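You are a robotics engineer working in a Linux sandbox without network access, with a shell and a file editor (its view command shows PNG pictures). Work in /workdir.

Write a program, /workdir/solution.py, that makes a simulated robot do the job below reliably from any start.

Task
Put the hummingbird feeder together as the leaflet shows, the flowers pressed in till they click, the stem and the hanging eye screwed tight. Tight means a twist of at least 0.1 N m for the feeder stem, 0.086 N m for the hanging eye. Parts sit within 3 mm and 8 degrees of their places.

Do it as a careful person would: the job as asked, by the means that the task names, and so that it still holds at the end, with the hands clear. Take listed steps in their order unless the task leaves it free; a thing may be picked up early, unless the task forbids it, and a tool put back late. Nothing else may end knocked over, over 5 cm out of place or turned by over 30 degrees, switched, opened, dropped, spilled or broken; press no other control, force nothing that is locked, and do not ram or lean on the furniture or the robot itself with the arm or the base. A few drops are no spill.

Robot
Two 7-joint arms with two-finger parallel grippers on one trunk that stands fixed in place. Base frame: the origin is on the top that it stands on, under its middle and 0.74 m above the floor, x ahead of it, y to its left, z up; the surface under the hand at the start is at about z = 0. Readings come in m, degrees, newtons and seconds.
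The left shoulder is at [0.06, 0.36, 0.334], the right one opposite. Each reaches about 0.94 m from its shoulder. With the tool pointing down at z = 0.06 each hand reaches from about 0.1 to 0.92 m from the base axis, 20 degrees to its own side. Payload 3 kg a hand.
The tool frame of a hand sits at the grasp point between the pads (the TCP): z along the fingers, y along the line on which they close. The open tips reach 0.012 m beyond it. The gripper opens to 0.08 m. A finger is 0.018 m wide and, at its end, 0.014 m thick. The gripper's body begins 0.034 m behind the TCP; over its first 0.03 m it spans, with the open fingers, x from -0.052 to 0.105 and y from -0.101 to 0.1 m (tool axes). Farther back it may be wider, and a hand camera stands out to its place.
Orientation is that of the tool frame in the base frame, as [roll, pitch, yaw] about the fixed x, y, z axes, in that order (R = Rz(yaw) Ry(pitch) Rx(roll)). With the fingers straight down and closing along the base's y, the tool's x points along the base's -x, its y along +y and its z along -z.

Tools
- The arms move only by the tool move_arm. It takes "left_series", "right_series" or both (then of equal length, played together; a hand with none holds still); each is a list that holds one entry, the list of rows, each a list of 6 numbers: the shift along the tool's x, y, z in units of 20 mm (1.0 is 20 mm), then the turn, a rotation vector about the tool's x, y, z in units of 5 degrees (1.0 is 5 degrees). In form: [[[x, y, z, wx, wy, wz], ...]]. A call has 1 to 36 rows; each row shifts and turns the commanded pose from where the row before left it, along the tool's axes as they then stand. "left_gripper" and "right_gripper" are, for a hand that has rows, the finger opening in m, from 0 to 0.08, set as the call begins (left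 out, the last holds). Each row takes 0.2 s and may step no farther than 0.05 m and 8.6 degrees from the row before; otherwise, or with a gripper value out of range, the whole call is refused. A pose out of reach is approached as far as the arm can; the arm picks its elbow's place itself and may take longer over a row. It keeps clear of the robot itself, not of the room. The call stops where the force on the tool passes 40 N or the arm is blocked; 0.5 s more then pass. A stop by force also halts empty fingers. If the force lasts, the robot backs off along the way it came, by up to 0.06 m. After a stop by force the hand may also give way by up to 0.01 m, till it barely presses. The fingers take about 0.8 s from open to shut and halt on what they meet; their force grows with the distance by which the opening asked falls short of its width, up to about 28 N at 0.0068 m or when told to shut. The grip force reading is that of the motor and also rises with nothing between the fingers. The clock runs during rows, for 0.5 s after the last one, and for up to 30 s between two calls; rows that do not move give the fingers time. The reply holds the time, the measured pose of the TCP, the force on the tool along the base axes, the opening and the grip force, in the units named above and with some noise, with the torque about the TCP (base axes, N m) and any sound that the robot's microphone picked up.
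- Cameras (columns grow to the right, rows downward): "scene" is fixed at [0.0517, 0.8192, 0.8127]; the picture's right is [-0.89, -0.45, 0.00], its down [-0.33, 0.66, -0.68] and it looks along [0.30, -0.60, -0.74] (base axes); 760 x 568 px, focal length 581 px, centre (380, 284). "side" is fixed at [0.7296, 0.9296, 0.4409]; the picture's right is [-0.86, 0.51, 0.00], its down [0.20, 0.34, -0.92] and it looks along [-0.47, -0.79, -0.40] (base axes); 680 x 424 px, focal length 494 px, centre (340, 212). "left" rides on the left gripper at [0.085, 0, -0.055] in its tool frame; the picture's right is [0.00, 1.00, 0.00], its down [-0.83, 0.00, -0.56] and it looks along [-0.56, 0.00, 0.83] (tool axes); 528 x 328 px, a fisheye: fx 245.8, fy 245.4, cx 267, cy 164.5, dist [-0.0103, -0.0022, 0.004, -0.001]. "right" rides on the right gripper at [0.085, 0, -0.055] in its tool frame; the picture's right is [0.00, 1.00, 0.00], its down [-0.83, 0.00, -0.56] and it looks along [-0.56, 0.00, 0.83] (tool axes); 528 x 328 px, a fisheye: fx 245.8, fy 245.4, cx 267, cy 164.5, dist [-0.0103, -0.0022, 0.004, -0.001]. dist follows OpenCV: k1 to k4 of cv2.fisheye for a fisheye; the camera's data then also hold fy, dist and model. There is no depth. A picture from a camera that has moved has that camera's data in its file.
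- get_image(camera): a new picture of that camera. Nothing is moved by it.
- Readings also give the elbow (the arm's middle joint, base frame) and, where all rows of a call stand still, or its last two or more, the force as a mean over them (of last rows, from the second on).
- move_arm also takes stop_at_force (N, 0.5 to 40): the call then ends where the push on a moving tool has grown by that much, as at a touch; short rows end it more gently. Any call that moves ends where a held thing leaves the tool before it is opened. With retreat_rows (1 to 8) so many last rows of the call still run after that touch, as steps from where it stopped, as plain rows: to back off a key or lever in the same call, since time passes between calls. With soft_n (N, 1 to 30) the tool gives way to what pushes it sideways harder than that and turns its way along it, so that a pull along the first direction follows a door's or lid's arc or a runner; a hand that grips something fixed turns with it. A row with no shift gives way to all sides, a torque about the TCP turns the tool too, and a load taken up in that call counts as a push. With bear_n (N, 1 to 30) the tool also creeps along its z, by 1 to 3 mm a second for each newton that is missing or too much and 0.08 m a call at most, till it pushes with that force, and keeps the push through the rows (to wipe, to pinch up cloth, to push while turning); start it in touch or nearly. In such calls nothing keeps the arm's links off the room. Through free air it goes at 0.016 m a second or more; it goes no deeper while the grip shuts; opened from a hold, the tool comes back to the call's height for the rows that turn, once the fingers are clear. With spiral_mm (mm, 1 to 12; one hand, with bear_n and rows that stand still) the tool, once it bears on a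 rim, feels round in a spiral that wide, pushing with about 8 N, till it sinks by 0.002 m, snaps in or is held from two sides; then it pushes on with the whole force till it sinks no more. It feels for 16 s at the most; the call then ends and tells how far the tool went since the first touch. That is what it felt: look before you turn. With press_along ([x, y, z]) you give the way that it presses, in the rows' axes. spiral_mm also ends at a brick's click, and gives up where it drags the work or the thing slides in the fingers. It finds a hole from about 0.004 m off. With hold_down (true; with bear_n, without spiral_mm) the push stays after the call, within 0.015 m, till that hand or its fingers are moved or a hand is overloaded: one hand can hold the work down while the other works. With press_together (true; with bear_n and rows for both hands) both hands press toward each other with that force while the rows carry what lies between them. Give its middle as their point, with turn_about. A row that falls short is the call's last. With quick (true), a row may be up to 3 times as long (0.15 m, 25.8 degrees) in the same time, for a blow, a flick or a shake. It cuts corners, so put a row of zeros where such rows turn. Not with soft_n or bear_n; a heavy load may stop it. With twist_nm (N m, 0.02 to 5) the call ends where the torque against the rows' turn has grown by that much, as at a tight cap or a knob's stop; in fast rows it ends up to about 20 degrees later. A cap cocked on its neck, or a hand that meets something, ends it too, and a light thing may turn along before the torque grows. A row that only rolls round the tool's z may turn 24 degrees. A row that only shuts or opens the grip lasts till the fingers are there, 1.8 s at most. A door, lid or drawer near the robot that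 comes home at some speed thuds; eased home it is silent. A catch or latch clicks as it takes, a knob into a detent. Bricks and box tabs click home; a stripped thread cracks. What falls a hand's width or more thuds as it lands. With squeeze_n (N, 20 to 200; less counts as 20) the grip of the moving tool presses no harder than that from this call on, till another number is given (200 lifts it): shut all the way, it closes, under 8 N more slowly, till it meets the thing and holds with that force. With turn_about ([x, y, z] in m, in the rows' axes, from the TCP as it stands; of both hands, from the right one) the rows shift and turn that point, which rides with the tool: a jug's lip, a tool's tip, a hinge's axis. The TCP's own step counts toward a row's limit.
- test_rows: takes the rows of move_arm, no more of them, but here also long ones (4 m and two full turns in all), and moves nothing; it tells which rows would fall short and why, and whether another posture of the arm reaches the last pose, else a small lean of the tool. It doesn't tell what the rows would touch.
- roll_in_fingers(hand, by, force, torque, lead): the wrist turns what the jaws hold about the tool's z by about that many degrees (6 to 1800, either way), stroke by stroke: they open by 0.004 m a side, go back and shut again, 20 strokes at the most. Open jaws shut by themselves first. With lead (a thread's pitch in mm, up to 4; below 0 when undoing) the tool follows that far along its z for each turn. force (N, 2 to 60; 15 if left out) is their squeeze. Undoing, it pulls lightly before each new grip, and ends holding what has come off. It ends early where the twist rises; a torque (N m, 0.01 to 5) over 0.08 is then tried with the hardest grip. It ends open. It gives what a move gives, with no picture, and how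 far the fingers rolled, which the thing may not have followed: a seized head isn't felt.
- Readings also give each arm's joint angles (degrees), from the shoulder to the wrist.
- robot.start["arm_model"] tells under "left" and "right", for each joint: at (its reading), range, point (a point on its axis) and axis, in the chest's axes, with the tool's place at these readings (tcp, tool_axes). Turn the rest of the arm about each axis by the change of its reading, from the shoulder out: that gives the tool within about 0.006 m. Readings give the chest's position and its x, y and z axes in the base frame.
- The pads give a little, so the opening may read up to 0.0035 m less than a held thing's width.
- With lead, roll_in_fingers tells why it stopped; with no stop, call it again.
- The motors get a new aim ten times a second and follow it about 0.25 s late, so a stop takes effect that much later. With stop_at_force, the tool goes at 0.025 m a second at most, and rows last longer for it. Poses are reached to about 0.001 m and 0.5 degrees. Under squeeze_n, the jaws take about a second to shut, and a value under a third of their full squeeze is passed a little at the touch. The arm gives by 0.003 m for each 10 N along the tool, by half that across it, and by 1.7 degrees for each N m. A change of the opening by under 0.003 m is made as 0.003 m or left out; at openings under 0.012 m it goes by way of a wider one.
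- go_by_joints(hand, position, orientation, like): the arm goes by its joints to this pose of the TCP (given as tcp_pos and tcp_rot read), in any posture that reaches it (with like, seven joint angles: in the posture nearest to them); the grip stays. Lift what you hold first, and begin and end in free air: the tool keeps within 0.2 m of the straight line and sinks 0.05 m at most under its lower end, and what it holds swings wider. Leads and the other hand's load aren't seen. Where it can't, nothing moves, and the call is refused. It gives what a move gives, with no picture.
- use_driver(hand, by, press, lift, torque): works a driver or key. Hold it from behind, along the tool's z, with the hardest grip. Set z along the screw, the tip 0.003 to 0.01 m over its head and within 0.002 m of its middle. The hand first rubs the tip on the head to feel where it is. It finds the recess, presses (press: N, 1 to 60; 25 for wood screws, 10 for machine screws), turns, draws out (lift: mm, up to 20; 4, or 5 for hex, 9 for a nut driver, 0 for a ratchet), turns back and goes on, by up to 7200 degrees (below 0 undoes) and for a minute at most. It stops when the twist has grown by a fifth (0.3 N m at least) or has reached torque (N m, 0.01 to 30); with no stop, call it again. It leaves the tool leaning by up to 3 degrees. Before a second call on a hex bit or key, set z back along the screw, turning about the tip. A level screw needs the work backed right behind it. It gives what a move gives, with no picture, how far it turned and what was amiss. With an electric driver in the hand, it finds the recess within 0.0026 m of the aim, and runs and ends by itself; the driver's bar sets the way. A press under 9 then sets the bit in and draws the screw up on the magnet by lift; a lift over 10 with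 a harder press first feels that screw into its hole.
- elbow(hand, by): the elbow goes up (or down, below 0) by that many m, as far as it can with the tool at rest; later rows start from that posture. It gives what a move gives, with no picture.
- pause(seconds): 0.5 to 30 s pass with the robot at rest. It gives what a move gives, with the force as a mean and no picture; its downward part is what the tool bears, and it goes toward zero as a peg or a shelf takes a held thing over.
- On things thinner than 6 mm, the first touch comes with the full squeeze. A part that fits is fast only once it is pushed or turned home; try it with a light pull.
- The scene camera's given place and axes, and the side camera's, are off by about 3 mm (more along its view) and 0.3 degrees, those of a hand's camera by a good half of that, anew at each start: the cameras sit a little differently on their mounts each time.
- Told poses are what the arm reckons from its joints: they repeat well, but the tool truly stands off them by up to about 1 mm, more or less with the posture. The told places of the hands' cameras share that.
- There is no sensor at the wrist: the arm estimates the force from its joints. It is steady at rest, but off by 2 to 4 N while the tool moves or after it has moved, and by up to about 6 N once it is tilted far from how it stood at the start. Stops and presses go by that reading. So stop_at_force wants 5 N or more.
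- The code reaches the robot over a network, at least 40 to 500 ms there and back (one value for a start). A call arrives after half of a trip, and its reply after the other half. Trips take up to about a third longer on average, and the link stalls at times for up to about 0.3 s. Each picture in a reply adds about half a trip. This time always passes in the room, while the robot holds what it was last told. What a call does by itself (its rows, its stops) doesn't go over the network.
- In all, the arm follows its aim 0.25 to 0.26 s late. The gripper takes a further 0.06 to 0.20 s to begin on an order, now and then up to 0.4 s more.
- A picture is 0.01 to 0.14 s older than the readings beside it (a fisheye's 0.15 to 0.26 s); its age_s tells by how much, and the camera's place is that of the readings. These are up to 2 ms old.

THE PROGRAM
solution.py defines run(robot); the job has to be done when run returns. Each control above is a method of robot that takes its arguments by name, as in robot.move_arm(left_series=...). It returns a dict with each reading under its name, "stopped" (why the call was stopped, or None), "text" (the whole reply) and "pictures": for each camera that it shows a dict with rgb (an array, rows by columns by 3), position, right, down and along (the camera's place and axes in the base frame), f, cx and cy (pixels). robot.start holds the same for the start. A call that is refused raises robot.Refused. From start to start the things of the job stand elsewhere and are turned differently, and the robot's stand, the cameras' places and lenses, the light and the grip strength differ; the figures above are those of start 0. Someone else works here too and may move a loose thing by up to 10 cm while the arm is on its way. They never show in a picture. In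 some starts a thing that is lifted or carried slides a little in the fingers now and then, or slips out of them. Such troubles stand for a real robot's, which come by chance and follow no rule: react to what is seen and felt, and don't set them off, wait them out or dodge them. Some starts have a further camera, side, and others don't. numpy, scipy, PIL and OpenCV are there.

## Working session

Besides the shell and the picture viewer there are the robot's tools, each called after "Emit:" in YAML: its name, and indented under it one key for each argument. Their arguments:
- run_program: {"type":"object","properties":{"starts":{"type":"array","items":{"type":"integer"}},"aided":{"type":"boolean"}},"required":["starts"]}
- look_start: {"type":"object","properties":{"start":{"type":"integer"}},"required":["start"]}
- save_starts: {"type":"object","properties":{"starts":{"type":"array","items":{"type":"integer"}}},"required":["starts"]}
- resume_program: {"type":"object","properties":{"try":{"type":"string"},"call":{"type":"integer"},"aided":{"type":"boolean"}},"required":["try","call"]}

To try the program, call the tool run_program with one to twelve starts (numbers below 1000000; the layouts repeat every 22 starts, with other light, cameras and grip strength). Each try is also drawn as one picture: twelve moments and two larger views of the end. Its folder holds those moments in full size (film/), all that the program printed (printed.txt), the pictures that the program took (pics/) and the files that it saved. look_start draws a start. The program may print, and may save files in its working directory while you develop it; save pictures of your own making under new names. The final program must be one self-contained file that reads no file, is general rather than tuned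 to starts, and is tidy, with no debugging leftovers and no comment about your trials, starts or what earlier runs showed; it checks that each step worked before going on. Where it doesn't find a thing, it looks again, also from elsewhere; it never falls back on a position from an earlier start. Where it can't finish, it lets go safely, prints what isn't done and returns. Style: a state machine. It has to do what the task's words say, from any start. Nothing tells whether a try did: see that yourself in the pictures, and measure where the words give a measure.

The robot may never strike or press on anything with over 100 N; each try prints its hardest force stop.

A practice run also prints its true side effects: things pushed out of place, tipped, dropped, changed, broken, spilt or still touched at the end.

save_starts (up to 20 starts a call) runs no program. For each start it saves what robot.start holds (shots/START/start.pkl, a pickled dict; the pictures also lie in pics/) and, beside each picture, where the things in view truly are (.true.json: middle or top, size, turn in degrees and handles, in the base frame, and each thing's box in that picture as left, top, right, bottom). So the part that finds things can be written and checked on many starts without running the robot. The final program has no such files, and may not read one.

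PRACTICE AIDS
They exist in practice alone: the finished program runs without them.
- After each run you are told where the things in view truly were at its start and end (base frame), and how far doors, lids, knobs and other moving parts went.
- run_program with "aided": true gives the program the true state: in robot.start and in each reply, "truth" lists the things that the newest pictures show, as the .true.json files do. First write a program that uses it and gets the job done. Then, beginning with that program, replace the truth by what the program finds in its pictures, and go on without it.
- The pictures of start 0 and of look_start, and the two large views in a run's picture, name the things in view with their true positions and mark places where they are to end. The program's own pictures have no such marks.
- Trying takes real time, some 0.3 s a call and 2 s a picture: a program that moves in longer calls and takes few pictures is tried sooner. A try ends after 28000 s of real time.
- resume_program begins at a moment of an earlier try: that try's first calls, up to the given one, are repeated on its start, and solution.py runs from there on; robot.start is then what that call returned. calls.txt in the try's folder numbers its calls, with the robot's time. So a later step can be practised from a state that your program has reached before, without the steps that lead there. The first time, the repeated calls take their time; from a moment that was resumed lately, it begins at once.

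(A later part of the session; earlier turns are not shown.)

```bash
cd /workdir; cat src/p_job.py
```

```text
# --------------------------------------------------------------------------------------------
# The job
# --------------------------------------------------------------------------------------------

OVERLOOKS = {"left": [(0.3, 0.58), (0.42, 0.36), (0.42, 0.0), (0.28, 0.12)],
             "right": [(0.3, -0.58), (0.42, -0.36), (0.28, -0.12)]}
ROUND_FEEDER = np.array([(0.1, -0.1), (0.1, 0.1), (0.0, 0.0)])
OTHER_PLACES = [(0, 0), (0.06, 0.05), (-0.02, -0.05), (0.12, -0.03)]
FAR_VIEWS = [(0.22, 50, 1.5), (0.28, 45, 2.0), (0.26, 60, 2.2), (0.36, 42, 3.0)]
TOP_VIEWS = [(0.2, 5, 0), (0.24, 5, 0.3), (0.22, 20, 0.4), (0.22, 35, 0.8), (0.3, 25, 1.4),
             *FAR_VIEWS]
SIDE_VIEWS = [(0.15, 34, 0), (0.17, 20, 0.3), (0.17, 50, 0.3), (0.22, 34, 0.6), (0.26, 20, 1.0),
              *FAR_VIEWS]
LOW_VIEWS = [(0.19, 68, 0), (0.22, 68, 0.2), (0.26, 70, 0.5), (0.22, 55, 0.6), (0.26, 55, 0.9),
             (0.31, 65, 1.2)]
SLIDES = [(0, 4, 0), (0, 8, 0), (0, -4, 0), (4, 0, 0), (-4, 0, 0), (0, 0, 14), (0, 0, -14),
          (0, 4, 14), (0, 4, -14)]
ON_TABLE = (3, 3, 1, 0.2, 0.2, 2)
ROUND_HOLE = [np.zeros(3), *(apply(turn(2, a + 30 * ring), (1.3 * ring * MM, 0, 0))
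                             for ring in (1, 2) for a in range(0, 360, 60))]
FIRM_PUSH, LIGHT_PUSH, PULL = 5.5 * MM, 1.5 * MM, 8 * MM
FLOWER_PUSHES = (4 * MM, 7 * MM, 11 * MM)
PATIENCE = 60


class State(Enum):
    SURVEY = auto()
    CHOOSE = auto()
    INSPECT = auto()
    FETCH = auto()
    PUT_DOWN = auto()
    HAND_OVER = auto()
    ALIGN = auto()
    INSERT = auto()
    START_THREAD = auto()
    RELEASE = auto()
    CHECK = auto()
    SCREW = auto()
    TIGHTEN = auto()
    CHECK_SCREW = auto()
    RECOVER = auto()
    FINISH = auto()
    DONE = auto()


class Job:
    """The state machine. Each state is a method that returns the next state."""

    def __init__(self, robot):
        self.rig = Rig(robot)
        self.arms, self.world = self.rig.arms, self.rig.world
        self.state = State.SURVEY
        self.thing = self.hand = self.seating = None
        self.watching = False
        self.views, self.poor_views, self.troubles = [], [], []
        self.surveys = self.effort = 0
        self.facing = 0.0
        self.setback = None

    def run(self):
        while self.state is not State.DONE:
            self.effort += 1
            if self.effort == PATIENCE:
                self.state = State.FINISH
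            try:
                self.state = getattr(self, self.state.name.lower())()
            except (Setback, ValueError, IndexError) as setback:
                again = isinstance(setback, NoWay) and str(setback) != self.setback
                self.setback = str(setback)
                if self.effort >= PATIENCE:
                    self.state = State.DONE
                elif not again:
                    self.state = State.RECOVER

    @property
    def steps_left(self):
        return [step for step in STEPS if self.world.count(step.part) < len(step.places)]

    @property
    def step(self):
        return self.steps_left[0]

    @property
    def load(self):
        return self.rig.load[self.hand]

    def survey(self):
        """Looks over the whole table, each time from other places. With a part in one hand, the
        other one only looks for the feeder."""
        rig, world, views = self.rig, self.world, []
        if not self.surveys:
            for hand in HANDS:
                T = self.arms.tool(hand)
                self.arms.line(hand, moved(T, UP * (0.4 - T[2, 3])))
        busy = any(rig.load.values())
        places = {OTHER[self.hand]: world.basin[:2, 3] + ROUND_FEEDER} if busy else OVERLOOKS
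        offset = np.array(OTHER_PLACES[self.surveys % len(OTHER_PLACES)])
        self.surveys += 1
        for hand in places:
            rig.park(OTHER[hand])
            for place in places[hand]:
                reach = rig.reach(rig.space(hand), overlook(*(place + offset)))
                if reach and rig.try_travel(hand, reach):
                    views.append(rig.look(hand))
        if len(views) < 2:
            raise Setback("the arms find no place to look from")
        if busy:
            world.locate_feeder(world.chart(views))
        else:
            world.survey(views)
        return State.CHOOSE

    def choose(self):
        """Goes on with the part in hand, or picks the loose thing that is likeliest to serve."""
        if any(self.rig.load.values()):
            return State.ALIGN if self.load.setbacks < 3 else State.PUT_DOWN
        if not self.steps_left:
            return State.FINISH
        self.thing = next((thing for thing in self.world.seated if not thing.fast), None)
        if self.thing:
            return State.SCREW if self.thing.to_turn > 0 else State.TIGHTEN
        options = [thing for thing in self.world.loose if self.step.part in thing.kinds]
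        if not options:
            raise Setback(f"no {self.step.part.name} is to be seen")
        self.thing = min(options, key=lambda thing: (
            sum(np.linalg.norm(thing.centre - place) < 0.03 for place in self.troubles)
            + np.linalg.norm(thing.centre - self.world.basin[:3, 3])))
        return State.INSPECT

    def look_at(self, thing, choices, unlike=()):
        """A picture of the thing by the handier camera, from elsewhere than those other views."""
        rig, centre = self.rig, thing.centre

        def too_alike(eye):
            return sum(0.05 * max(35 - angle(eye - centre, view.eye - centre), 0) for view in unlike)

        screens = self.world.known([thing])
        reaches = {hand: rig.viewpoint(rig.own_space(hand), centre, choices, screens, too_alike)
                   for hand in HANDS}
        hand = min(HANDS, key=lambda hand: reaches[hand].cost + 0.7 * rig.is_parked(hand)
                   if reaches[hand] else np.inf)
        rig.park(OTHER[hand])
        rig.travel(hand, reaches[hand])
        return rig.look(hand)

    def inspect(self):
        """Finds out from two sides how the thing and its neighbours lie."""
        world, thing = self.world, self.thing
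        farther = 0.0 if thing.small else 0.06
        self.views = []
        for choices in (TOP_VIEWS, SIDE_VIEWS):
            self.views.append(self.look_at(thing, [(d + farther, *more) for d, *more in choices],
                                           self.views + self.poor_views[-4:]))
            if len(self.views) == 1:
                world.restock(self.views, thing.centre)
                if thing not in world.loose:
                    return State.CHOOSE
        near = [other for other in world.loose if other is not thing and other.small
                and np.linalg.norm((other.centre - thing.centre)[:2]) < 0.1 + farther]
        found = world.identify(thing, self.views)
        for other in near:
            world.identify(other, self.views)
        self.poor_views = [] if found else self.poor_views + self.views
        if not found:
            raise Setback(f"the {thing.part.name} cannot be made out")
        return State.FETCH if thing.part is self.step.part and not self.accept() else State.CHOOSE

    def fetch(self):
        """Takes the thing, after a last look from just above it."""
        rig, arms, world, thing = self.rig, self.arms, self.world, self.thing
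        plan = plan_fetch(rig, self.step, thing)
        if plan is None:
            raise Setback(f"there is no room to take the {thing.part.name}")
        hand = self.hand = plan.hand
        rig.park(OTHER[hand])
        rig.travel(hand, plan.reach)
        views, blockers = [rig.look(hand)] + self.views, world.known([thing])
        fit = refine([Fit(thing.part.shape, thing.T, (3, 3, 0.7, 2, 2, 4))], views, blockers, slack=1)
        if appraise(fit, thing.part, views[:1], blockers).purities[0] < 0.3:
            return State.INSPECT
        T = fit.T @ plan.grip.T
        rig.failed_grips.append((hand, T))
        arms.line(hand, T @ shift(z=-0.03), opening=plan.opening)
        if not arms.line(hand, T, stop_at_force=10):
            raise Setback(f"the fingers met something at the {thing.part.name}")
        arms.shut(hand)
        if arms.opening(hand) < 1.5 * MM:
            raise Setback(f"the fingers missed the {thing.part.name}")
        world.loose.remove(thing)
        rig.load[hand] = Load(thing, inv(arms.tool(hand)) @ fit.T, arms.opening(hand))
        arms.line(hand, lifted(T, plan.rise))
        rig.check_hold(hand)
        rig.failed_grips.pop()
        as_planned = (-3 * MM < arms.opening(hand) - plan.grip.width < 2 * MM
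                      and self.find_load([rig.look(hand)]).supports.max() > 0.4)
        if not as_planned or plan.onward is plan_laying:
            return State.PUT_DOWN
        return State.ALIGN if plan.onward is plan_seat else State.HAND_OVER

    def find_load(self, views):
        """Corrects the pose of the part in the hand, which may have slid or turned there; gives
        its pose in the first view."""
        tool, load, blockers = self.arms.tool(self.hand), self.load, self.world.known()

        def slid(x=0, z=0, degrees=0):
            T = tool @ shift(x * MM, 0, z * MM) @ turn(1, degrees) @ load.T
            return refine([Fit(load.thing.part.shape, T, SLID, tool[:3, :3])], views, blockers,
                          slack=1.5)

        fit, other = refine([load.fit(tool)], views, blockers, slack=1.5), slid()
        if max(fit.supports.max(), other.supports.max()) < 0.6:
            other = max([other] + [slid(*guess) for guess in SLIDES], key=Fit.merit)
        if other.merit() > 1.3 * fit.merit() and other.supports.max() > 0.4:
            fit, load.taken = other, inv(tool) @ other.T
        if fit.supports.max() > 0.4:
            load.T = inv(tool) @ fit.T
        return fit

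    def put_down(self):
        """Lays the part down in the open, from where it can be taken in a better way."""
        rig, arms, hand, load = self.rig, self.arms, self.hand, self.load
        plan = plan_laying(rig, self.step, hand, load)
        if plan is None:
            raise Setback(f"there is no room to lay the {load.thing.part.name} down")
        rig.park(OTHER[hand])
        rig.travel(hand, plan.reach)
        arms.line(hand, moved(plan.T, UP * 0.015))
        arms.line(hand, plan.T, stop_at_force=8)
        arms.grip(hand, plan.opening)
        rig.load[hand] = None
        self.thing = Thing(load.thing.kinds, pose(apply(arms.tool(hand) @ load.T,
                                                        load.thing.part.shape.middle)), False)
        self.world.loose.append(self.thing)
        arms.line(hand, arms.aim[hand] @ shift(z=-WITHDRAW))
        arms.line(hand, moved(arms.aim[hand], UP * 0.03), opening=WIDE_OPEN)
        return State.INSPECT

    def hand_over(self):
        """Passes the part to the other hand, which takes it by its upper end."""
        rig, arms, giver, load = self.rig, self.arms, self.hand, self.load
        plan = plan_meeting(rig, self.step, giver, load)
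        if plan is None:
            return State.PUT_DOWN
        taker = plan.hand
        rig.park(taker)
        rig.travel(giver, plan.giving)
        rig.travel(taker, plan.reach)
        for back in (0.03, 0.0):
            fit = self.find_load([rig.look(taker), rig.look(giver)])
            if fit.supports.max() < 0.4:
                raise Setback(f"the {load.thing.part.name} cannot be made out in the hand")
            T = fit.T @ plan.grip.T
            if not arms.line(taker, T @ shift(z=-back), opening=plan.opening, stop_at_force=8):
                raise Setback(f"the fingers met something at the {load.thing.part.name}")
        arms.shut(taker)
        if not -4 * MM < arms.opening(taker) - plan.grip.width < 3 * MM:
            raise Setback(f"the fingers missed the {load.thing.part.name}")
        arms.grip(giver, load.width + 9 * MM)
        rig.load[giver] = None
        rig.load[taker] = Load(load.thing, inv(arms.tool(taker)) @ fit.T, arms.opening(taker))
        self.hand = taker
        arms.line(giver, arms.aim[giver] @ shift(z=-STANDOFF))
        arms.grip(giver, WIDE_OPEN)
        rig.check_hold(taker)
        self.find_load([rig.look(taker), rig.look(giver)])
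        return State.ALIGN

    def seat_pose(self, height):
        """The tool pose that holds the part so far above its seat."""
        seat = self.world.base(self.step) @ self.seating.place
        if self.step.spins is ANY_SPIN:
            seat = seat @ turn(2, heading((inv(seat) @ self.arms.tool(self.hand) @ self.load.T)[:, 0]))
        return moved(seat @ inv(self.load.T), UP * height)

    def align(self):
        """Brings the part over its place; both cameras tell how it stands to that place."""
        rig, arms, world, step, hand = self.rig, self.arms, self.world, self.step, self.hand
        self.seating = plan_seat(rig, step, hand, self.load)
        if self.seating is None:
            return State.HAND_OVER
        rig.park(OTHER[hand])
        rig.travel(hand, self.seating.reach)
        entry = moved(world.base(step) @ self.seating.place, UP * (step.depth + 3 * MM))[:3, 3]
        if step.thread:
            arms.wind(hand, entry, min(20 - arms.wrist_room(hand, -1), -1))
        self.watch(entry)
        for height in (HOVER, 0.008):
            arms.line(hand, self.seat_pose(step.depth + height))
            rig.check_hold(hand)
            self.measure()
        arms.line(hand, self.seat_pose(step.depth + 3 * MM))
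        return State.INSERT

    def watch(self, entry):
        """Puts the other hand's camera where it sees the point from the side."""
        rig, hand = self.rig, self.hand
        space = rig.space(OTHER[hand])
        way = [self.seat_pose(z) for z in np.linspace(self.seating.slide, self.step.depth + HOVER, 4)]
        holder = [body for T in way for body in hand_shapes(T, self.seating.opening)]
        space.other_hand += holder + [(PALM, way[0] @ shift(z=-WITHDRAW))]
        if self.step.thread:
            space.other_hand += [(PALM, wound(way[0], entry, a)) for a in range(30, 360, 30)]
        low = self.seat_pose(self.step.depth)
        own = unit((apply(low, CAMERA_MOUNT[:3, 3]) - entry) * (1, 1, 0))
        self.watching = False
        for _ in range(3):
            reach = rig.viewpoint(
                space, entry, LOW_VIEWS, self.world.known() + hand_shapes(low, self.load.width),
                lambda eye: 1.5 * (own @ unit((eye - entry) * (1, 1, 0))) ** 2)
            if reach is None or reach.cost > 7 or self.watching:
                break
            self.watching = rig.try_travel(OTHER[hand], reach)

    def both_views(self):
        hands = (self.hand, OTHER[self.hand]) if self.watching else (self.hand,)
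        return [self.rig.look(hand) for hand in hands]

    def fit_with_base(self, fit, views):
        """Refines the fit of the part together with one of its base, which it gives."""
        shape = self.step.base
        under = Fit(shape, self.world.base(self.step), ON_TABLE)
        refine([fit, under], views, [body for body in self.world.known([self.thing])
                                     if body[0] is not shape], slack=1.5)
        return under

    def measure(self):
        """Corrects the pose of the part in the hand and that of the feeder by new pictures."""
        views = self.both_views()
        self.find_load(views)
        tool = self.arms.tool(self.hand)
        held = self.load.fit(tool)
        under = self.fit_with_base(held, views)
        if held.supports.max() < 0.4 or under.supports.max() < 0.4:
            raise Setback(f"the {self.step.part.name} and its place cannot be made out")
        self.load.T = inv(tool) @ held.T
        self.world.move_feeder(under.T @ inv(under.guess))

    def height(self):
        """How far above its seat the part in the hand is."""
        return self.arms.tool(self.hand)[2, 3] - self.seat_pose(0)[2, 3]

    def insert(self):
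        """Lowers the part into its place; if it meets the rim, it feels for the hole round it."""
        arms, step, hand = self.arms, self.step, self.hand
        arms.clicks = 0
        for offset in ROUND_HOLE:
            if offset.any():
                above = self.seat_pose(step.depth + 3 * MM)
                arms.play(hand, [moved(arms.aim[hand], UP * 3 * MM), moved(above, offset)])
            bottom = moved(self.seat_pose(self.seating.slide or -4 * MM), offset)
            arms.line(hand, bottom, stop_at_force=10)
            self.rig.check_hold(hand)
            if self.press_home() if step.part is FLOWERS else self.height() < step.entered:
                self.world.move_feeder(pose(offset))
                return State.START_THREAD if step.thread else State.RELEASE
        raise Setback(f"the {step.part.name} does not go into its place")

    def press_home(self):
        """Presses the flower down, and harder once its peg is in the port, till it clicks; tells
        whether it did."""
        arms, hand = self.arms, self.hand
        for push in FLOWER_PUSHES:
            if arms.clicks or (push > FLOWER_PUSHES[0] and self.height() > self.step.entered):
                break
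            arms.line(hand, moved(arms.tool(hand), -UP * push), step=1.5 * MM)
        arms.relax(hand)
        return arms.clicks > 0

    def stroke(self, axis, degrees, push, **options):
        """Turns the part in the fingers clockwise; the push keeps the feeder from turning along.
        Tells by how many degrees the hand went."""
        arms, hand = self.arms, self.hand
        arms.line(hand, moved(arms.aim[hand], -UP * push))
        turned = arms.wind(hand, axis, degrees, PITCH, **options)
        arms.relax(hand)
        return turned

    def start_thread(self):
        """Gives the part its first stroke. If the thread has caught, the feeder comes along when
        the part is pulled up a little."""
        arms, world, step, hand = self.arms, self.world, self.step, self.hand
        self.facing = heading(world.basin[:, 0])
        turned = self.stroke((arms.aim[hand] @ self.load.T)[:3, 3], arms.wrist_room(hand, 1),
                             FIRM_PUSH)
        low, base = arms.aim[hand], world.base(step)
        arms.line(hand, moved(low, UP * PULL))
        views, blockers = self.both_views(), [b for b in world.known() if b[0] is not step.base]
        fit = max((refine([Fit(step.base, moved(base, UP * z), (1.5, 1.5, 3, 1, 1, 2))], views,
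                          blockers, slack=1.5) for z in (0, PULL)), key=Fit.merit)
        if fit.supports.max() > 0.4 and fit.T[2, 3] - base[2, 3] < 0.35 * PULL:
            raise Setback(f"the thread of the {step.part.name} has not caught")
        arms.line(hand, low)
        self.load.thing.fast, self.load.thing.to_turn = False, step.thread.degrees + 30 - turned
        return State.RELEASE

    def release(self):
        """Lets go and draws the hand back."""
        arms, hand, load = self.arms, self.hand, self.load
        self.thing, load.thing.T = load.thing, self.seat_pose(0) @ load.T
        self.rig.load[hand] = None
        (self.world.loose if self.thing.fast else self.world.seated).append(self.thing)
        self.let_go(self.seating.opening)
        self.seating = None
        return State.CHECK if self.thing.fast else State.SCREW

    def let_go(self, opening):
        arms, hand = self.arms, self.hand
        arms.grip(hand, opening)
        arms.line(hand, arms.aim[hand] @ shift(z=-WITHDRAW))
        arms.line(hand, moved(arms.aim[hand], UP * 0.02), opening=WIDE_OPEN)

    def check(self):
        """Looks whether the part sits in its place; if that is in doubt, it is inspected."""
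        fit = Fit(self.thing.part.shape, self.thing.T, (3, 3, 3, 5, 5, 5))
        under = self.fit_with_base(fit, self.both_views())
        if under.supports.max() > 0.4:
            self.world.move_feeder(under.T @ inv(under.guess))
        self.thing.T = fit.T
        return State.CHOOSE if fit.supports.max() > 0.45 and self.accept() else State.INSPECT

    def accept(self):
        """Counts the thing as seated if it is; tells whether."""
        if self.thing.part is not self.step.part or not self.world.seat(self.thing, self.step):
            return False
        self.effort = 0
        return True

    def come_to_thread(self, candidates):
        """Puts the open fingers round the part that stands on its thread."""
        rig, thing = self.rig, self.thing
        plan = plan_turning(rig, thing, candidates)
        if plan is None:
            raise Setback(f"there is no room to turn the {thing.part.name}")
        hand = self.hand = plan.hand
        rig.park(OTHER[hand])
        rig.travel(hand, plan.reach)
        for back in (0.03, 0.0):
            self.centre_fingers(plan, back)
        return plan

    def centre_fingers(self, plan, back=0.0):
        """Looks where the feeder stands now, and brings the fingers to their grip at the spin that
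        the hand has, or that far short of it."""
        arms, hand, thing = self.arms, self.hand, self.thing
        self.world.follow_feeder([self.rig.look(hand)])
        T = moved(thing.T @ plan.grip.T, UP * PITCH * max(thing.to_turn, 0) / 360)
        T = wound(T, thing.T[:3, 3], heading(T[:, 1]) - heading(arms.aim[hand][:, 1]))
        if not arms.line(hand, T @ shift(z=-back), opening=plan.opening, stop_at_force=10):
            raise Setback(f"the fingers met something at the {thing.part.name}")

    def shut_on_thread(self, plan):
        self.arms.shut(self.hand, SQUEEZE)
        if not -4 * MM < self.arms.opening(self.hand) - plan.grip.width < 3 * MM:
            raise Setback(f"the fingers missed the {self.thing.part.name}")

    def screw(self):
        """Runs the part down its thread, stroke by stroke."""
        arms, thing = self.arms, self.thing
        plan = self.come_to_thread(self.step.thread.running)
        hand = plan.hand
        while thing.to_turn > 0:
            lacking = thing.to_turn + 10 - arms.wrist_room(hand, 1)
            if lacking > 0:
                arms.wind(hand, thing.T[:3, 3], -min(lacking, arms.wrist_room(hand, -1)), step=20)
                self.centre_fingers(plan)
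            self.shut_on_thread(plan)
            turned = self.stroke(thing.T[:3, 3], min(thing.to_turn + 1, arms.wrist_room(hand, 1)),
                                 FIRM_PUSH)
            thing.to_turn -= turned
            arms.grip(hand, plan.opening)
            if thing.to_turn > 0 and turned < 20:
                raise Setback(f"the hand has no room to turn the {thing.part.name}")
        self.let_go(plan.opening)
        return State.TIGHTEN

    def tighten(self):
        """At the end of its thread the part takes the feeder along under a light push. It is then
        turned under a firm push till the pads slip, and the feeder is set back as it faced."""
        arms, world, thing = self.arms, self.world, self.thing
        plan = self.come_to_thread(self.step.thread.firm)
        hand = plan.hand
        self.shut_on_thread(plan)
        self.stroke(thing.T[:3, 3], 16, LIGHT_PUSH, step=3)
        if world.follow_feeder([self.rig.look(hand)]) < 3:
            thing.to_turn = 120.0
            self.let_go(plan.opening)
            return State.SCREW
        self.stroke(thing.T[:3, 3], 22, FIRM_PUSH, step=3)
        world.follow_feeder([self.rig.look(hand)])
        strayed = min(wrap(self.facing - heading(world.basin[:, 0])), 45)
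        if strayed > 8:
            axis = thing.T[:3, 3]
            arms.line(hand, moved(arms.aim[hand], UP * PULL / 2))
            world.move_feeder(wound(np.eye(4), axis, arms.wind(hand, axis, -strayed, step=4)))
            arms.line(hand, moved(arms.aim[hand], -UP * PULL / 2))
        self.let_go(plan.opening)
        return State.CHECK_SCREW

    def check_screw(self):
        """Looks from the side whether the tight part has come down to its seat."""
        world, thing = self.world, self.thing
        world.follow_feeder([self.rig.look(self.hand)])
        view = self.look_at(thing, LOW_VIEWS, self.poor_views[-4:])
        fit = max((Fit(thing.part.shape, thing.T @ turn(2, a), (1.5, 1.5, 3, 1, 1, 20))
                   for a in range(0, max(thing.part.period, 1), 30)),
                  key=lambda fit: self.fit_with_base(fit, [view]) and fit.merit())
        under = self.fit_with_base(fit, [view])
        proud = (inv(under.T @ self.step.places[0]) @ fit.T)[2, 3]
        if fit.support < 0.3 or proud > 2.2 * MM:
            self.poor_views.append(view)
            thing.to_turn = 120.0
            raise Setback(f"the {thing.part.name} is not seen to be down on its seat")
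        thing.fast, self.effort, self.poor_views = True, 0, []
        return State.CHOOSE

    def recover(self):
        """Draws both hands back from whatever they are at, to look at everything anew."""
        rig, arms = self.rig, self.arms
        if self.thing:
            self.troubles.append(self.thing.centre)
        for hand in sorted(HANDS, key=lambda hand: rig.load[hand] is not None):
            load, T = rig.load[hand], arms.tool(hand)
            if load:
                load.setbacks += 1
                rise = self.step.depth + HOVER - self.height() if self.seating else 0.0
                arms.line(hand, moved(T, UP * max(rise, 0.03 * (T[2, 3] < 0.3))))
            elif not rig.is_parked(hand):
                arms.relax(hand)
                arms.grip(hand, arms.opening(hand) + 8 * MM)
                arms.line(hand, T @ shift(z=-WITHDRAW), stop_at_force=15)
                arms.grip(hand, WIDE_OPEN)
        self.seating = None
        return State.SURVEY

    def finish(self):
        """Tells what is not done, lays down what is still held, and takes the hands clear."""
        for step in self.steps_left:
            print(f"Not done: {len(step.places) - self.world.count(step.part)} x {step.part.name}")
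        if self.steps_left:
            print(f"The last setback: {self.setback}")
        self.effort = PATIENCE
        if any(self.rig.load.values()):
            self.put_down()
        for hand in HANDS:
            self.rig.park(hand)
        return State.DONE


def run(robot):
    Job(robot).run()
```

```bash
cd /workdir; cat src/m_rig.py src/n_choose.py src/k_arms.py
```

```text
# --------------------------------------------------------------------------------------------
# The arms in the room: safe moves and looks
# --------------------------------------------------------------------------------------------

PARKING = {"left": (0.3, 0.58), "right": (0.3, -0.58)}
AS_TAKEN, SLID = (0.8, 0.8, 0.6, 0.6, 0.6, 3), (2, 1, 2, 4, 6, 4)


def overlook(x, y):
    """The tool pose whose camera looks down on this place from high up."""
    return shift(x, y, 0.46) @ turn(1, CAMERA_SLANT - 5) @ DOWN @ pose(-CAMERA_MOUNT[:3, 3])


class Load:
    """A thing in a hand, its pose in the tool frame now and as it was taken, and the opening that
    held it at first."""

    def __init__(self, thing, T, width):
        self.thing, self.T, self.taken, self.width = thing, T, T, width
        self.setbacks = 0

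    def body(self):
        return self.thing.part.shape, self.T

    def fit(self, tool):
        """A fit that expects the thing to sit in the fingers as it was taken."""
        fit = Fit(self.thing.part.shape, tool @ self.taken, AS_TAKEN, tool[:3, :3])
        fit.T = tool @ self.T
        return fit


class Rig:
    def __init__(self, robot):
        self.arms, self.world = Arms(robot), World()
        self.load = dict.fromkeys(HANDS)
        self.shunned = {hand: [] for hand in HANDS}
        self.failed_grips = []
        self.parking = {}
        for hand in HANDS:
            options = postures(hand, overlook(*PARKING[hand]))
            self.parking[hand] = Reach(options[np.argmin(posture_cost(options))], 0.0)

    def hand_bodies(self, hand):
        T, load = self.arms.tool(hand), self.load[hand]
        return hand_shapes(T, self.arms.opening(hand)) + (
            [(load.body()[0], T @ load.T)] if load else [])

    def space(self, hand, without=(), other_joints=None, other_opening=WIDE_OPEN):
        """The room for this arm, with the other one as it stands, or in the given posture."""
        other = OTHER[hand]
        if other_joints is None:
            other_joints, bodies = self.arms.joints(other), self.hand_bodies(other)
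        else:
            bodies = hand_shapes(tool_pose(other, other_joints), other_opening)
        return Space(hand, self.world.obstacles(without), self.world.wall,
                     robot_balls(other, other_joints, WIDE_OPEN)[0], bodies)

    def own_space(self, hand, without=()):
        """The room for this arm once the other one is parked."""
        return self.space(hand, without, self.parking[OTHER[hand]].joints)

    def dislike(self, hand):
        """A cost for postures like those to which no way was found."""
        return lambda joints: sum(5.0 * (np.abs(joints - bad).max(axis=1) < 30)
                                  for bad in self.shunned[hand])

    def reach(self, space, start, ends=(), opening=WIDE_OPEN, load=None, **options):
        return find_reach(space, self.arms.joints(space.hand), start, list(ends), opening, load,
                          self.dislike(space.hand), **options)

    def viewpoint(self, space, point, choices, screens, penalty=None):
        return find_view(space, self.arms.joints(space.hand), point, choices, screens, penalty,
                         self.dislike(space.hand))

    def try_travel(self, hand, reach):
        """Goes through free air to the posture of the reach; tells whether there was a way."""
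        arms, load = self.arms, self.load[hand]
        if np.abs(reach.joints - arms.joints(hand)).max() < 1:
            return True
        refused = []
        while len(refused) < 4:
            route = find_route(self.space(hand), arms.joints(hand), reach.joints,
                               arms.opening(hand), load and load.body(), refused)
            if route is None:
                break
            for goal in route:
                leg = np.array([arms.joints(hand), goal])
                if not all(self.swing(hand, joints) for joints in short_legs(hand, *leg)):
                    refused.append(leg)
                    break
            else:
                return True
        self.shunned[hand].append(reach.joints)
        return False

    def travel(self, hand, reach):
        if reach is None or not self.try_travel(hand, reach):
            raise NoWay(f"the {hand} arm has no way for its next move")

    def swing(self, hand, joints):
        """Goes to the posture by the joints; tells whether the robot agreed to."""
        if not self.arms.swing(hand, joints):
            return False
        self.check_hold(hand)
        if self.arms.reply["stopped"]:
            raise Setback(f"the {hand} arm was stopped: {self.arms.reply['stopped']}")
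        return True

    def check_hold(self, hand):
        load = self.load[hand]
        if load and self.arms.opening(hand) < min(0.4 * load.width, 2 * MM):
            self.load[hand] = None
            raise Setback(f"the {load.thing.part.name} has left the fingers")

    def is_parked(self, hand):
        return gap_between(self.arms.tool(hand), overlook(*PARKING[hand]))[0] < 0.01

    def park(self, hand):
        """Takes the arm out of the way; if the other one blocks it, that one goes first."""
        if not self.is_parked(hand) and not self.try_travel(hand, self.parking[hand]):
            self.travel(OTHER[hand], self.parking[OTHER[hand]])
            self.travel(hand, self.parking[hand])

    def look(self, hand):
        """A picture of that hand's camera, taken at rest."""
        arms, other = self.arms, OTHER[hand]
        picture = arms.picture(hand)
        blockers = [(PALM_BODY, arms.tool(hand)), (PALM, arms.tool(other)), *FIXTURES,
                    *((FINGER_SHADOW, arms.tool(h) @ F)
                      for h in HANDS for F in finger_poses(arms.opening(h)))]
        balls = np.concatenate([robot_balls(h, arms.joints(h), WIDE_OPEN)[0] for h in HANDS])
        return View(picture, arms.tool(hand) @ arms.mount[hand], blockers, balls)


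# --------------------------------------------------------------------------------------------
# Choosing grips, seats and meeting places
# --------------------------------------------------------------------------------------------

STANDOFF = 0.07
HOVER = 0.04
WITHDRAW = 0.045
PINCH_LEANS = [(0, 0), (-22, 0), (22, 0), (-40, 0), (40, 0), (-55, 0),
               *product((0, -25, -48), (-14, 14))]
MEETING_POINTS = [(0.44, 0.0, 0.33), (0.5, 0.0, 0.39)]


class Plan:
    """A hand, the posture in which it starts, its opening, and what else a move needs."""

    def __init__(self, hand, reach, cost, opening, **more):
        self.hand, self.reach, self.cost, self.opening = hand, reach, cost, opening
        self.__dict__.update(more)


def openings(width):
    """The openings with which to come at something this wide, and their costs."""
    return [(round(min(width + 2 * slack * MM, WIDE_OPEN), 4), cost)
            for slack, cost in ((8, 0.0), (4.5, 0.15), (2.5, 0.45))]


def way_in(T):
    return np.array([T @ shift(z=-back) for back in (0, 0.012, 0.03)])


def own_gap(part, poses, opening):
    return shape_gap(carried(poses, hand_skin(round(opening, 4))), [(part.shape, np.eye(4))]).min()


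@lru_cache(maxsize=None)
def is_sound(part, grip):
    """Whether the fingers get to this grip and shut without meeting the part elsewhere."""
    return (own_gap(part, way_in(grip.T), openings(grip.width)[-1][0]) > 0
            and own_gap(part, grip.T, grip.width + 1.2 * MM) > 0)


def pinches(thing):
    """Grips from all sides above that catch whatever of the part comes between the pads."""
    shape, found = thing.part.shape, []
    cloud = apply(thing.T, shape.cloud)
    cores = thinned(np.array([shape.middle] + [solid.middle for solid in shape.solids]), 0.012)
    for core, yaw, (pitch, roll) in product(cores, range(0, 360, 15), PINCH_LEANS):
        T = pose(apply(thing.T, core)) @ turn(2, yaw) @ turn(1, pitch) @ turn(0, roll) @ DOWN
        tips = apply(T, [(x, y, 0.012) for x in (-0.009, 0.009) for y in (-0.032, 0.032)])
        T = T @ shift(z=min(0, (tips[:, 2].min() - cloud[:, 2].min() - 2 * MM) / -T[2, 2]))
        local = apply(inv(T), cloud)
        local = local[(np.abs(local[:, 0]) < 9.5 * MM) & (local[:, 2] < 12 * MM)]
        if len(local) < 30:
            continue
        low, high = local[:, 1].min(), local[:, 1].max()
        a, b = (local[np.abs(local[:, 1] - y) < 0.5 * MM].mean(axis=0) for y in (low, high))
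        skew = angle(b - a, (0, 1, 0))
        if skew < 35 and max(a[2], b[2]) < 10 * MM and high - low < 0.06:
            found.append(Grip(inv(thing.T) @ T @ shift(y=(low + high) / 2), round(high - low, 3),
                              0.02 * skew + 30 * max(abs(a[0]), abs(b[0])), False, 3 * MM))
    return found


def make_room(space, thing, grip):
    """The grip as it can be taken where the thing lies, as (added cost, grip, opening), or None."""
    last, narrowest = grip.backed(grip.spare), openings(grip.width)[-1][0]
    if space.hand_gap([thing.T @ last.T], narrowest)[0] < 0 or not is_sound(thing.part, grip):
        return None
    variants = [(grip.backed(by), opening, cost) for opening, cost in openings(grip.width)
                for by in np.linspace(0, grip.spare, 4)]
    for variant, opening, cost in sorted(variants, key=lambda v: v[0].cost + v[2]):
        gap = space.hand_gap(way_in(thing.T @ variant.T), opening).min()
        if gap > 1.0 * MM:
            return variant.cost - grip.cost + cost + 80 * max(0.004 - gap, 0), variant, opening
    return None


def ranked_grips(rig, thing, candidates):
    """The grips from above as (cost, cost of the best posture, hand, grip), the handiest first.
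    Those like one that has failed come last."""
    found = []
    for grip in candidates:
        T = thing.T @ grip.T
        if T[2, 2] > -0.3 or apply(T, PALM.corners)[:, 2].min() < 0 or shoulder_gap(T) < 0:
            continue
        for hand in HANDS:
            failures = sum(hand == other and np.less(gap_between(T, F), (0.015, 25)).all()
                           for other, F in rig.failed_grips)
            found.append((grip.cost + 0.3 * (angle(T[:3, 2], -UP) / 45) ** 2 + 2 * failures,
                          posture_cost(postures(hand, T, step=10)).min(initial=np.inf), hand, grip))
    return sorted((option for option in found if option[1] < np.inf),
                  key=lambda option: option[0] + 2 * option[1])


def lifted(T, rise=0.07):
    return moved(T, UP * rise)


def plan_fetch(rig, step, thing):
    """The best way to take the thing: to seat it at once, or else to hand it over, or else to
    lay it down in the open. The plan's onward tells which."""
    spaces = {hand: rig.own_space(hand, [thing]) for hand in HANDS}
    ways = [(plan_seat, lambda: [grip for grip in thing.part.grips if grip.fitting], 6)]
    if thing.T[2, 2] < 0.5 or not thing.small:
        ways.append((plan_meeting, lambda: thing.part.grips, 2))
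    if thing.small:
        ways.append((plan_laying, lambda: thing.part.grips + pinches(thing), 4))
    on_feeder = np.linalg.norm((thing.centre - rig.world.basin[:3, 3])[:2]) < 0.02
    best, rise = None, max(0.07, on_feeder * (step.depth + 0.02))
    for number, (onward, candidates, enough) in enumerate(ways):
        tried = 0
        for cost, posture, hand, grip in ranked_grips(rig, thing, candidates()):
            cost += 3 * number
            if tried > (enough if best and best.cost < 6 + 3 * number else 30) or (
                    best and cost + 2 * posture + 0.8 > best.cost):
                break
            room = make_room(spaces[hand], thing, grip)
            if room is None:
                continue
            cost, grip, opening = cost + room[0], *room[1:]
            T = thing.T @ grip.T
            reach = rig.reach(spaces[hand], T @ shift(z=-STANDOFF), [T, lifted(T, rise)])
            if reach is None or (best and cost + reach.cost + 0.5 > best.cost):
                continue
            tried += 1
            then = onward(rig, step, hand, Load(thing, inv(grip.T), grip.width))
            if then and (best is None or cost + reach.cost + then.cost < best.cost):
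                best = Plan(hand, reach, cost + reach.cost + then.cost, opening, grip=grip,
                            onward=onward, rise=rise)
        if best and best.cost < 6 + 3 * number:
            break
    return best


def release_pose(rig, step, seat, load, space):
    """How far above its seat the part has to be let go, and with which opening; None if the
    hand finds no room there."""
    for slide in np.arange(0, step.part.slide + MM, 3 * MM):
        T = moved(seat @ inv(load.T), UP * slide)
        for opening, cost in openings(load.width)[1:]:
            gap = space.hand_gap(way_in(T), opening).min()
            if gap > 0.3 * MM and space.hand_gap([T], round(load.width, 4))[0] > 0.3 * MM:
                return slide, opening, cost + 25 * slide + 40 * max(0.004 - gap, 0)
    return None


def plan_seat(rig, step, hand, load):
    """The best free place and spin at which this hand can seat its load."""
    world, space = rig.world, rig.own_space(hand, [load.thing])
    base = world.base(step)
    places = [place @ spin for place in world.free_places(step) for spin in step.spins]
    natural = turn(2, heading(base[:2, 3] - sided(hand, pose(SHOULDER))[:2, 3])) @ DOWN
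    places.sort(key=lambda place: gap_between(base @ place @ inv(load.T), natural)[1])
    best, tried = None, 0
    for place in places[::max(1, len(places) // 24)]:
        release = release_pose(rig, step, base @ place, load, space)
        if release is None:
            continue
        slide, opening, cost = release
        T = base @ place @ inv(load.T)
        end = moved(T, UP * slide)
        reach = rig.reach(space, moved(T, UP * (step.depth + HOVER)),
                          [end, end @ shift(z=-WITHDRAW)], load.width, load.body())
        if reach:
            tried += 1
            if best is None or cost + reach.cost < best.cost:
                best = Plan(hand, reach, cost + reach.cost, opening, place=place, slide=slide)
            if tried > 3:
                break
    return best


def second_grips(load):
    """The fitting grips that another hand can take on a held part, as (cost, grip, opening)."""
    part, found = load.thing.part, []
    first = inv(load.T)
    loose = round(load.width + 9 * MM, 4)
    holder = hand_shapes(first, load.width) + [
        body for T in way_in(first) for body in hand_shapes(T, loose)]
    for grip in sorted(part.grips, key=lambda grip: grip.cost):
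        if grip.fitting and angle(grip.T[:3, 2], first[:3, 2]) > 60 and grip.cost < 0.2:
            grip, opening = grip.backed(1 * MM), openings(grip.width)[1][0]
            gap = shape_gap(carried(way_in(grip.T), hand_skin(opening)), holder).min()
            if gap > 1.0 * MM and shape_gap(carried(grip.T, PALM_BALLS), holder) > -0.01:
                found.append((grip.cost + 100 * max(0.004 - gap, 0), grip, opening))
    return sorted(found, key=lambda option: option[0])


def plan_meeting(rig, step, giver, load):
    """Where both hands meet, and how the other one takes the part so that it can seat it."""
    taker, best, tried = OTHER[giver], None, 0
    spaces = {hand: rig.own_space(hand, [load.thing]) for hand in HANDS}
    across = np.array([0.0, 1.0 if giver == "right" else -1.0, 0.0])
    for cost, grip, opening in second_grips(load)[:12]:
        seat = plan_seat(rig, step, taker, Load(load.thing, inv(grip.T), grip.width))
        if seat is None:
            continue
        first, second = inv(load.T)[:3, 2], grip.T[:3, 2]
        pair = frame(grip.T[:3, 3], first - second, first + second + 1e-3 * grip.T[:3, 0])
        for point, swing in product(MEETING_POINTS, range(0, 360, 45)):
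            if abs(wrap(swing - 45)) > 45 and angle(first, second) < 140:
                continue
            part_pose = frame(point, across, turn(1, -swing)[:3, :3] @ -UP) @ inv(pair)
            give, take = part_pose @ inv(load.T), part_pose @ grip.T
            giving = rig.reach(spaces[giver], give, [give @ shift(z=-STANDOFF)], load.width,
                               load.body(), least=0.015)
            if giving is None or (best and cost + seat.cost + giving.cost > best.cost):
                continue
            space = rig.space(taker, [load.thing], giving.joints, load.width)
            taking = rig.reach(space, take @ shift(z=-STANDOFF), [take], opening)
            total = taking and cost + seat.cost + giving.cost + taking.cost
            if taking and (best is None or total < best.cost):
                best = Plan(taker, taking, total, opening, grip=grip, giving=giving)
        tried += 1
        if best and tried > 1:
            break
    return best


def plan_laying(rig, step, hand, load):
    """A place in the open where this hand can lay its load down."""
    world, space, shape = rig.world, rig.own_space(hand, [load.thing]), load.thing.part.shape
    xy = np.mgrid[0.2:0.56:0.03, world.ends[0] + 0.12:world.ends[1] - 0.12:0.03].reshape(2, -1).T
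    room = np.full(len(xy), 0.07)
    for body, T in FIXTURES + space.obstacles:
        for z, needed in ((0.01, shape.radius), (0.07, 0.08)):
            points = np.column_stack([xy, np.full(len(xy), z)])
            room = np.minimum(room, body.distance(apply(inv(T), points)) - needed)
    shoulder = sided(hand, pose(SHOULDER))[:2, 3]
    costs = (30 * (0.07 - room) + 4 * np.abs(np.linalg.norm(xy - shoulder, axis=1) - 0.45)
             + np.linalg.norm(xy - load.thing.centre[:2], axis=1))
    as_taken = load.thing.T @ inv(load.T)
    for index, attitude in product(np.argsort(costs)[:8], (as_taken, DOWN)):
        if room[index] < 5 * MM:
            continue
        for spin in (0, 90, -90, 180):
            T = turn(2, heading(xy[index] - shoulder) + spin - heading(-attitude[:3, 0])) @ attitude
            T = moved(T, np.append(xy[index] - apply(T @ load.T, shape.middle)[:2], 0))
            opening = openings(load.width)[1][0]
            lowest = min(apply(T @ load.T, shape.corners)[:, 2].min(),
                         apply(T, hand_skin(opening)[:, :3])[:, 2].min() - 2 * MM)
            T = moved(T, UP * (1.5 * MM - lowest))
            reach = space.hand_gap(way_in(T), opening).min() > 0 and rig.reach(
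                space, lifted(T), [T, T @ shift(z=-WITHDRAW)], load.width, load.body())
            if reach and reach.cost < 3:
                return Plan(hand, reach, reach.cost, opening, T=T)
    return None


def plan_turning(rig, thing, candidates):
    """The best way to get hold of a part on its thread, with room to turn it some way."""
    spaces = {hand: rig.own_space(hand, [thing]) for hand in HANDS}
    best, tried = None, 0
    for cost, _, hand, grip in ranked_grips(rig, thing, candidates):
        room = make_room(spaces[hand], thing, grip)
        T = thing.T @ grip.T
        way = [T, wound(T, thing.T[:3, 3], 40)]
        reach = room and spaces[hand].hand_gap(between(*way), room[2]).min() > 0 and rig.reach(
            spaces[hand], T @ shift(z=-STANDOFF), way)
        if reach:
            tried += 1
            cost += room[0] + reach.cost + 0.5 * rig.is_parked(hand)
            if best is None or cost < best.cost:
                best = Plan(hand, reach, cost, room[2], grip=grip)
            if tried > 7:
                break
    return best


# --------------------------------------------------------------------------------------------
# The robot's controls, in poses
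# --------------------------------------------------------------------------------------------

class Arms:
    """Sends moves and keeps the newest readings."""

    def __init__(self, robot):
        self.robot, self.reply = robot, robot.start
        self.readings = dict(robot.start)
        self.aim = {hand: self.tool(hand) for hand in HANDS}
        self.resting, self.clicks = True, 0
        self.mount = {hand: calibrate_camera(robot.start["pictures"][hand], self.opening(hand))
                      for hand in HANDS}

    def call(self, control, **arguments):
        try:
            self.reply = getattr(self.robot, control)(**arguments)
        except self.robot.Refused as refusal:
            raise Setback(f"{control} was refused: {refusal}") from None
        self.readings.update(self.reply)
        self.resting = control in ("pause", "get_image")
        self.clicks += any(sound in self.reply.get("heard", "") for sound in ("snap", "click"))
        return self.reply

    def tool(self, hand):
        R = Rotation.from_euler("xyz", self.readings[hand + "_tcp_rot"], degrees=True).as_matrix()
        return pose(self.readings[hand + "_tcp_pos"], R)

    def joints(self, hand):
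        return np.array(self.readings[hand + "_joint angles"], float)

    def opening(self, hand):
        return float(np.clip(self.readings[hand + "_finger_gap"], 0, WIDE_OPEN))

    def force(self, hand):
        return np.array(self.readings[hand + "_ft_force"], float)

    def play(self, hand, poses, opening=None, **options):
        """Takes the tool through these poses; tells whether the move ran to its end."""
        rows = []
        for A, B in zip([self.aim[hand]] + poses, poses):
            D = inv(A) @ B
            rows.append([*(D[:3, 3] / 0.02), *(np.degrees(rotvec(D[:3, :3])) / 5)])
        if opening is not None:
            options[hand + "_gripper"] = float(np.clip(opening, 0, WIDE_OPEN))
        reply = self.call("move_arm", **{hand + "_series": [np.round(rows, 5).tolist()]}, **options)
        short = reply["stopped"] or "out of reach" in reply["text"]
        self.aim[hand] = self.tool(hand) if short else poses[-1]
        return not short

    def line(self, hand, T, step=0.03, **options):
        distance = gap_between(self.aim[hand], T)[0]
        return self.play(hand, between(self.aim[hand], T, max(step, distance / 30)), **options)

    def grip(self, hand, opening):
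        self.play(hand, [self.aim[hand]], opening)

    def shut(self, hand, squeeze=200):
        self.play(hand, [self.aim[hand]], 0.0, squeeze_n=squeeze)

    def relax(self, hand):
        """Takes back whatever the tool presses with."""
        self.line(hand, self.tool(hand))

    def wrist_room(self, hand, way):
        """By how many degrees the tool can still roll about its z, forward (1) or back (-1)."""
        low, high = JOINT_RANGE[6] + (14, -14)
        now = self.joints(hand)[6]
        return max(high - now if (way > 0) == (hand == "right") else now - low, 1.0)

    def wind(self, hand, axis, degrees, pitch=0.0, step=15):
        """Turns the tool clockwise about the vertical through this point, sinking with the pitch;
        tells by how many degrees it got."""
        start = self.aim[hand]
        angles = np.linspace(0, degrees, int(abs(degrees) / step) + 2)[1:]
        self.play(hand, [moved(wound(start, axis, a), -UP * pitch * a / 360) for a in angles])
        got = heading(start[:, 1]) - heading(self.aim[hand][:, 1])
        return degrees / 2 + wrap(got - degrees / 2)

    def swing(self, hand, joints):
        """Goes to this posture by the joints; tells whether the robot agreed to."""
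        T = tool_pose(hand, joints)
        try:
            reply = self.call("go_by_joints", hand=hand, position=T[:3, 3].tolist(),
                              orientation=np.array(roll_pitch_yaw(T)).tolist(),
                              like=np.asarray(joints).tolist())
        except Setback:
            return False
        self.aim[hand] = self.tool(hand) if reply["stopped"] else T
        return True

    def pause(self, seconds=0.5):
        self.call("pause", seconds=seconds)

    def picture(self, hand):
        if not self.resting:
            self.pause()
        return self.call("get_image", camera=hand)["pictures"][hand]
```

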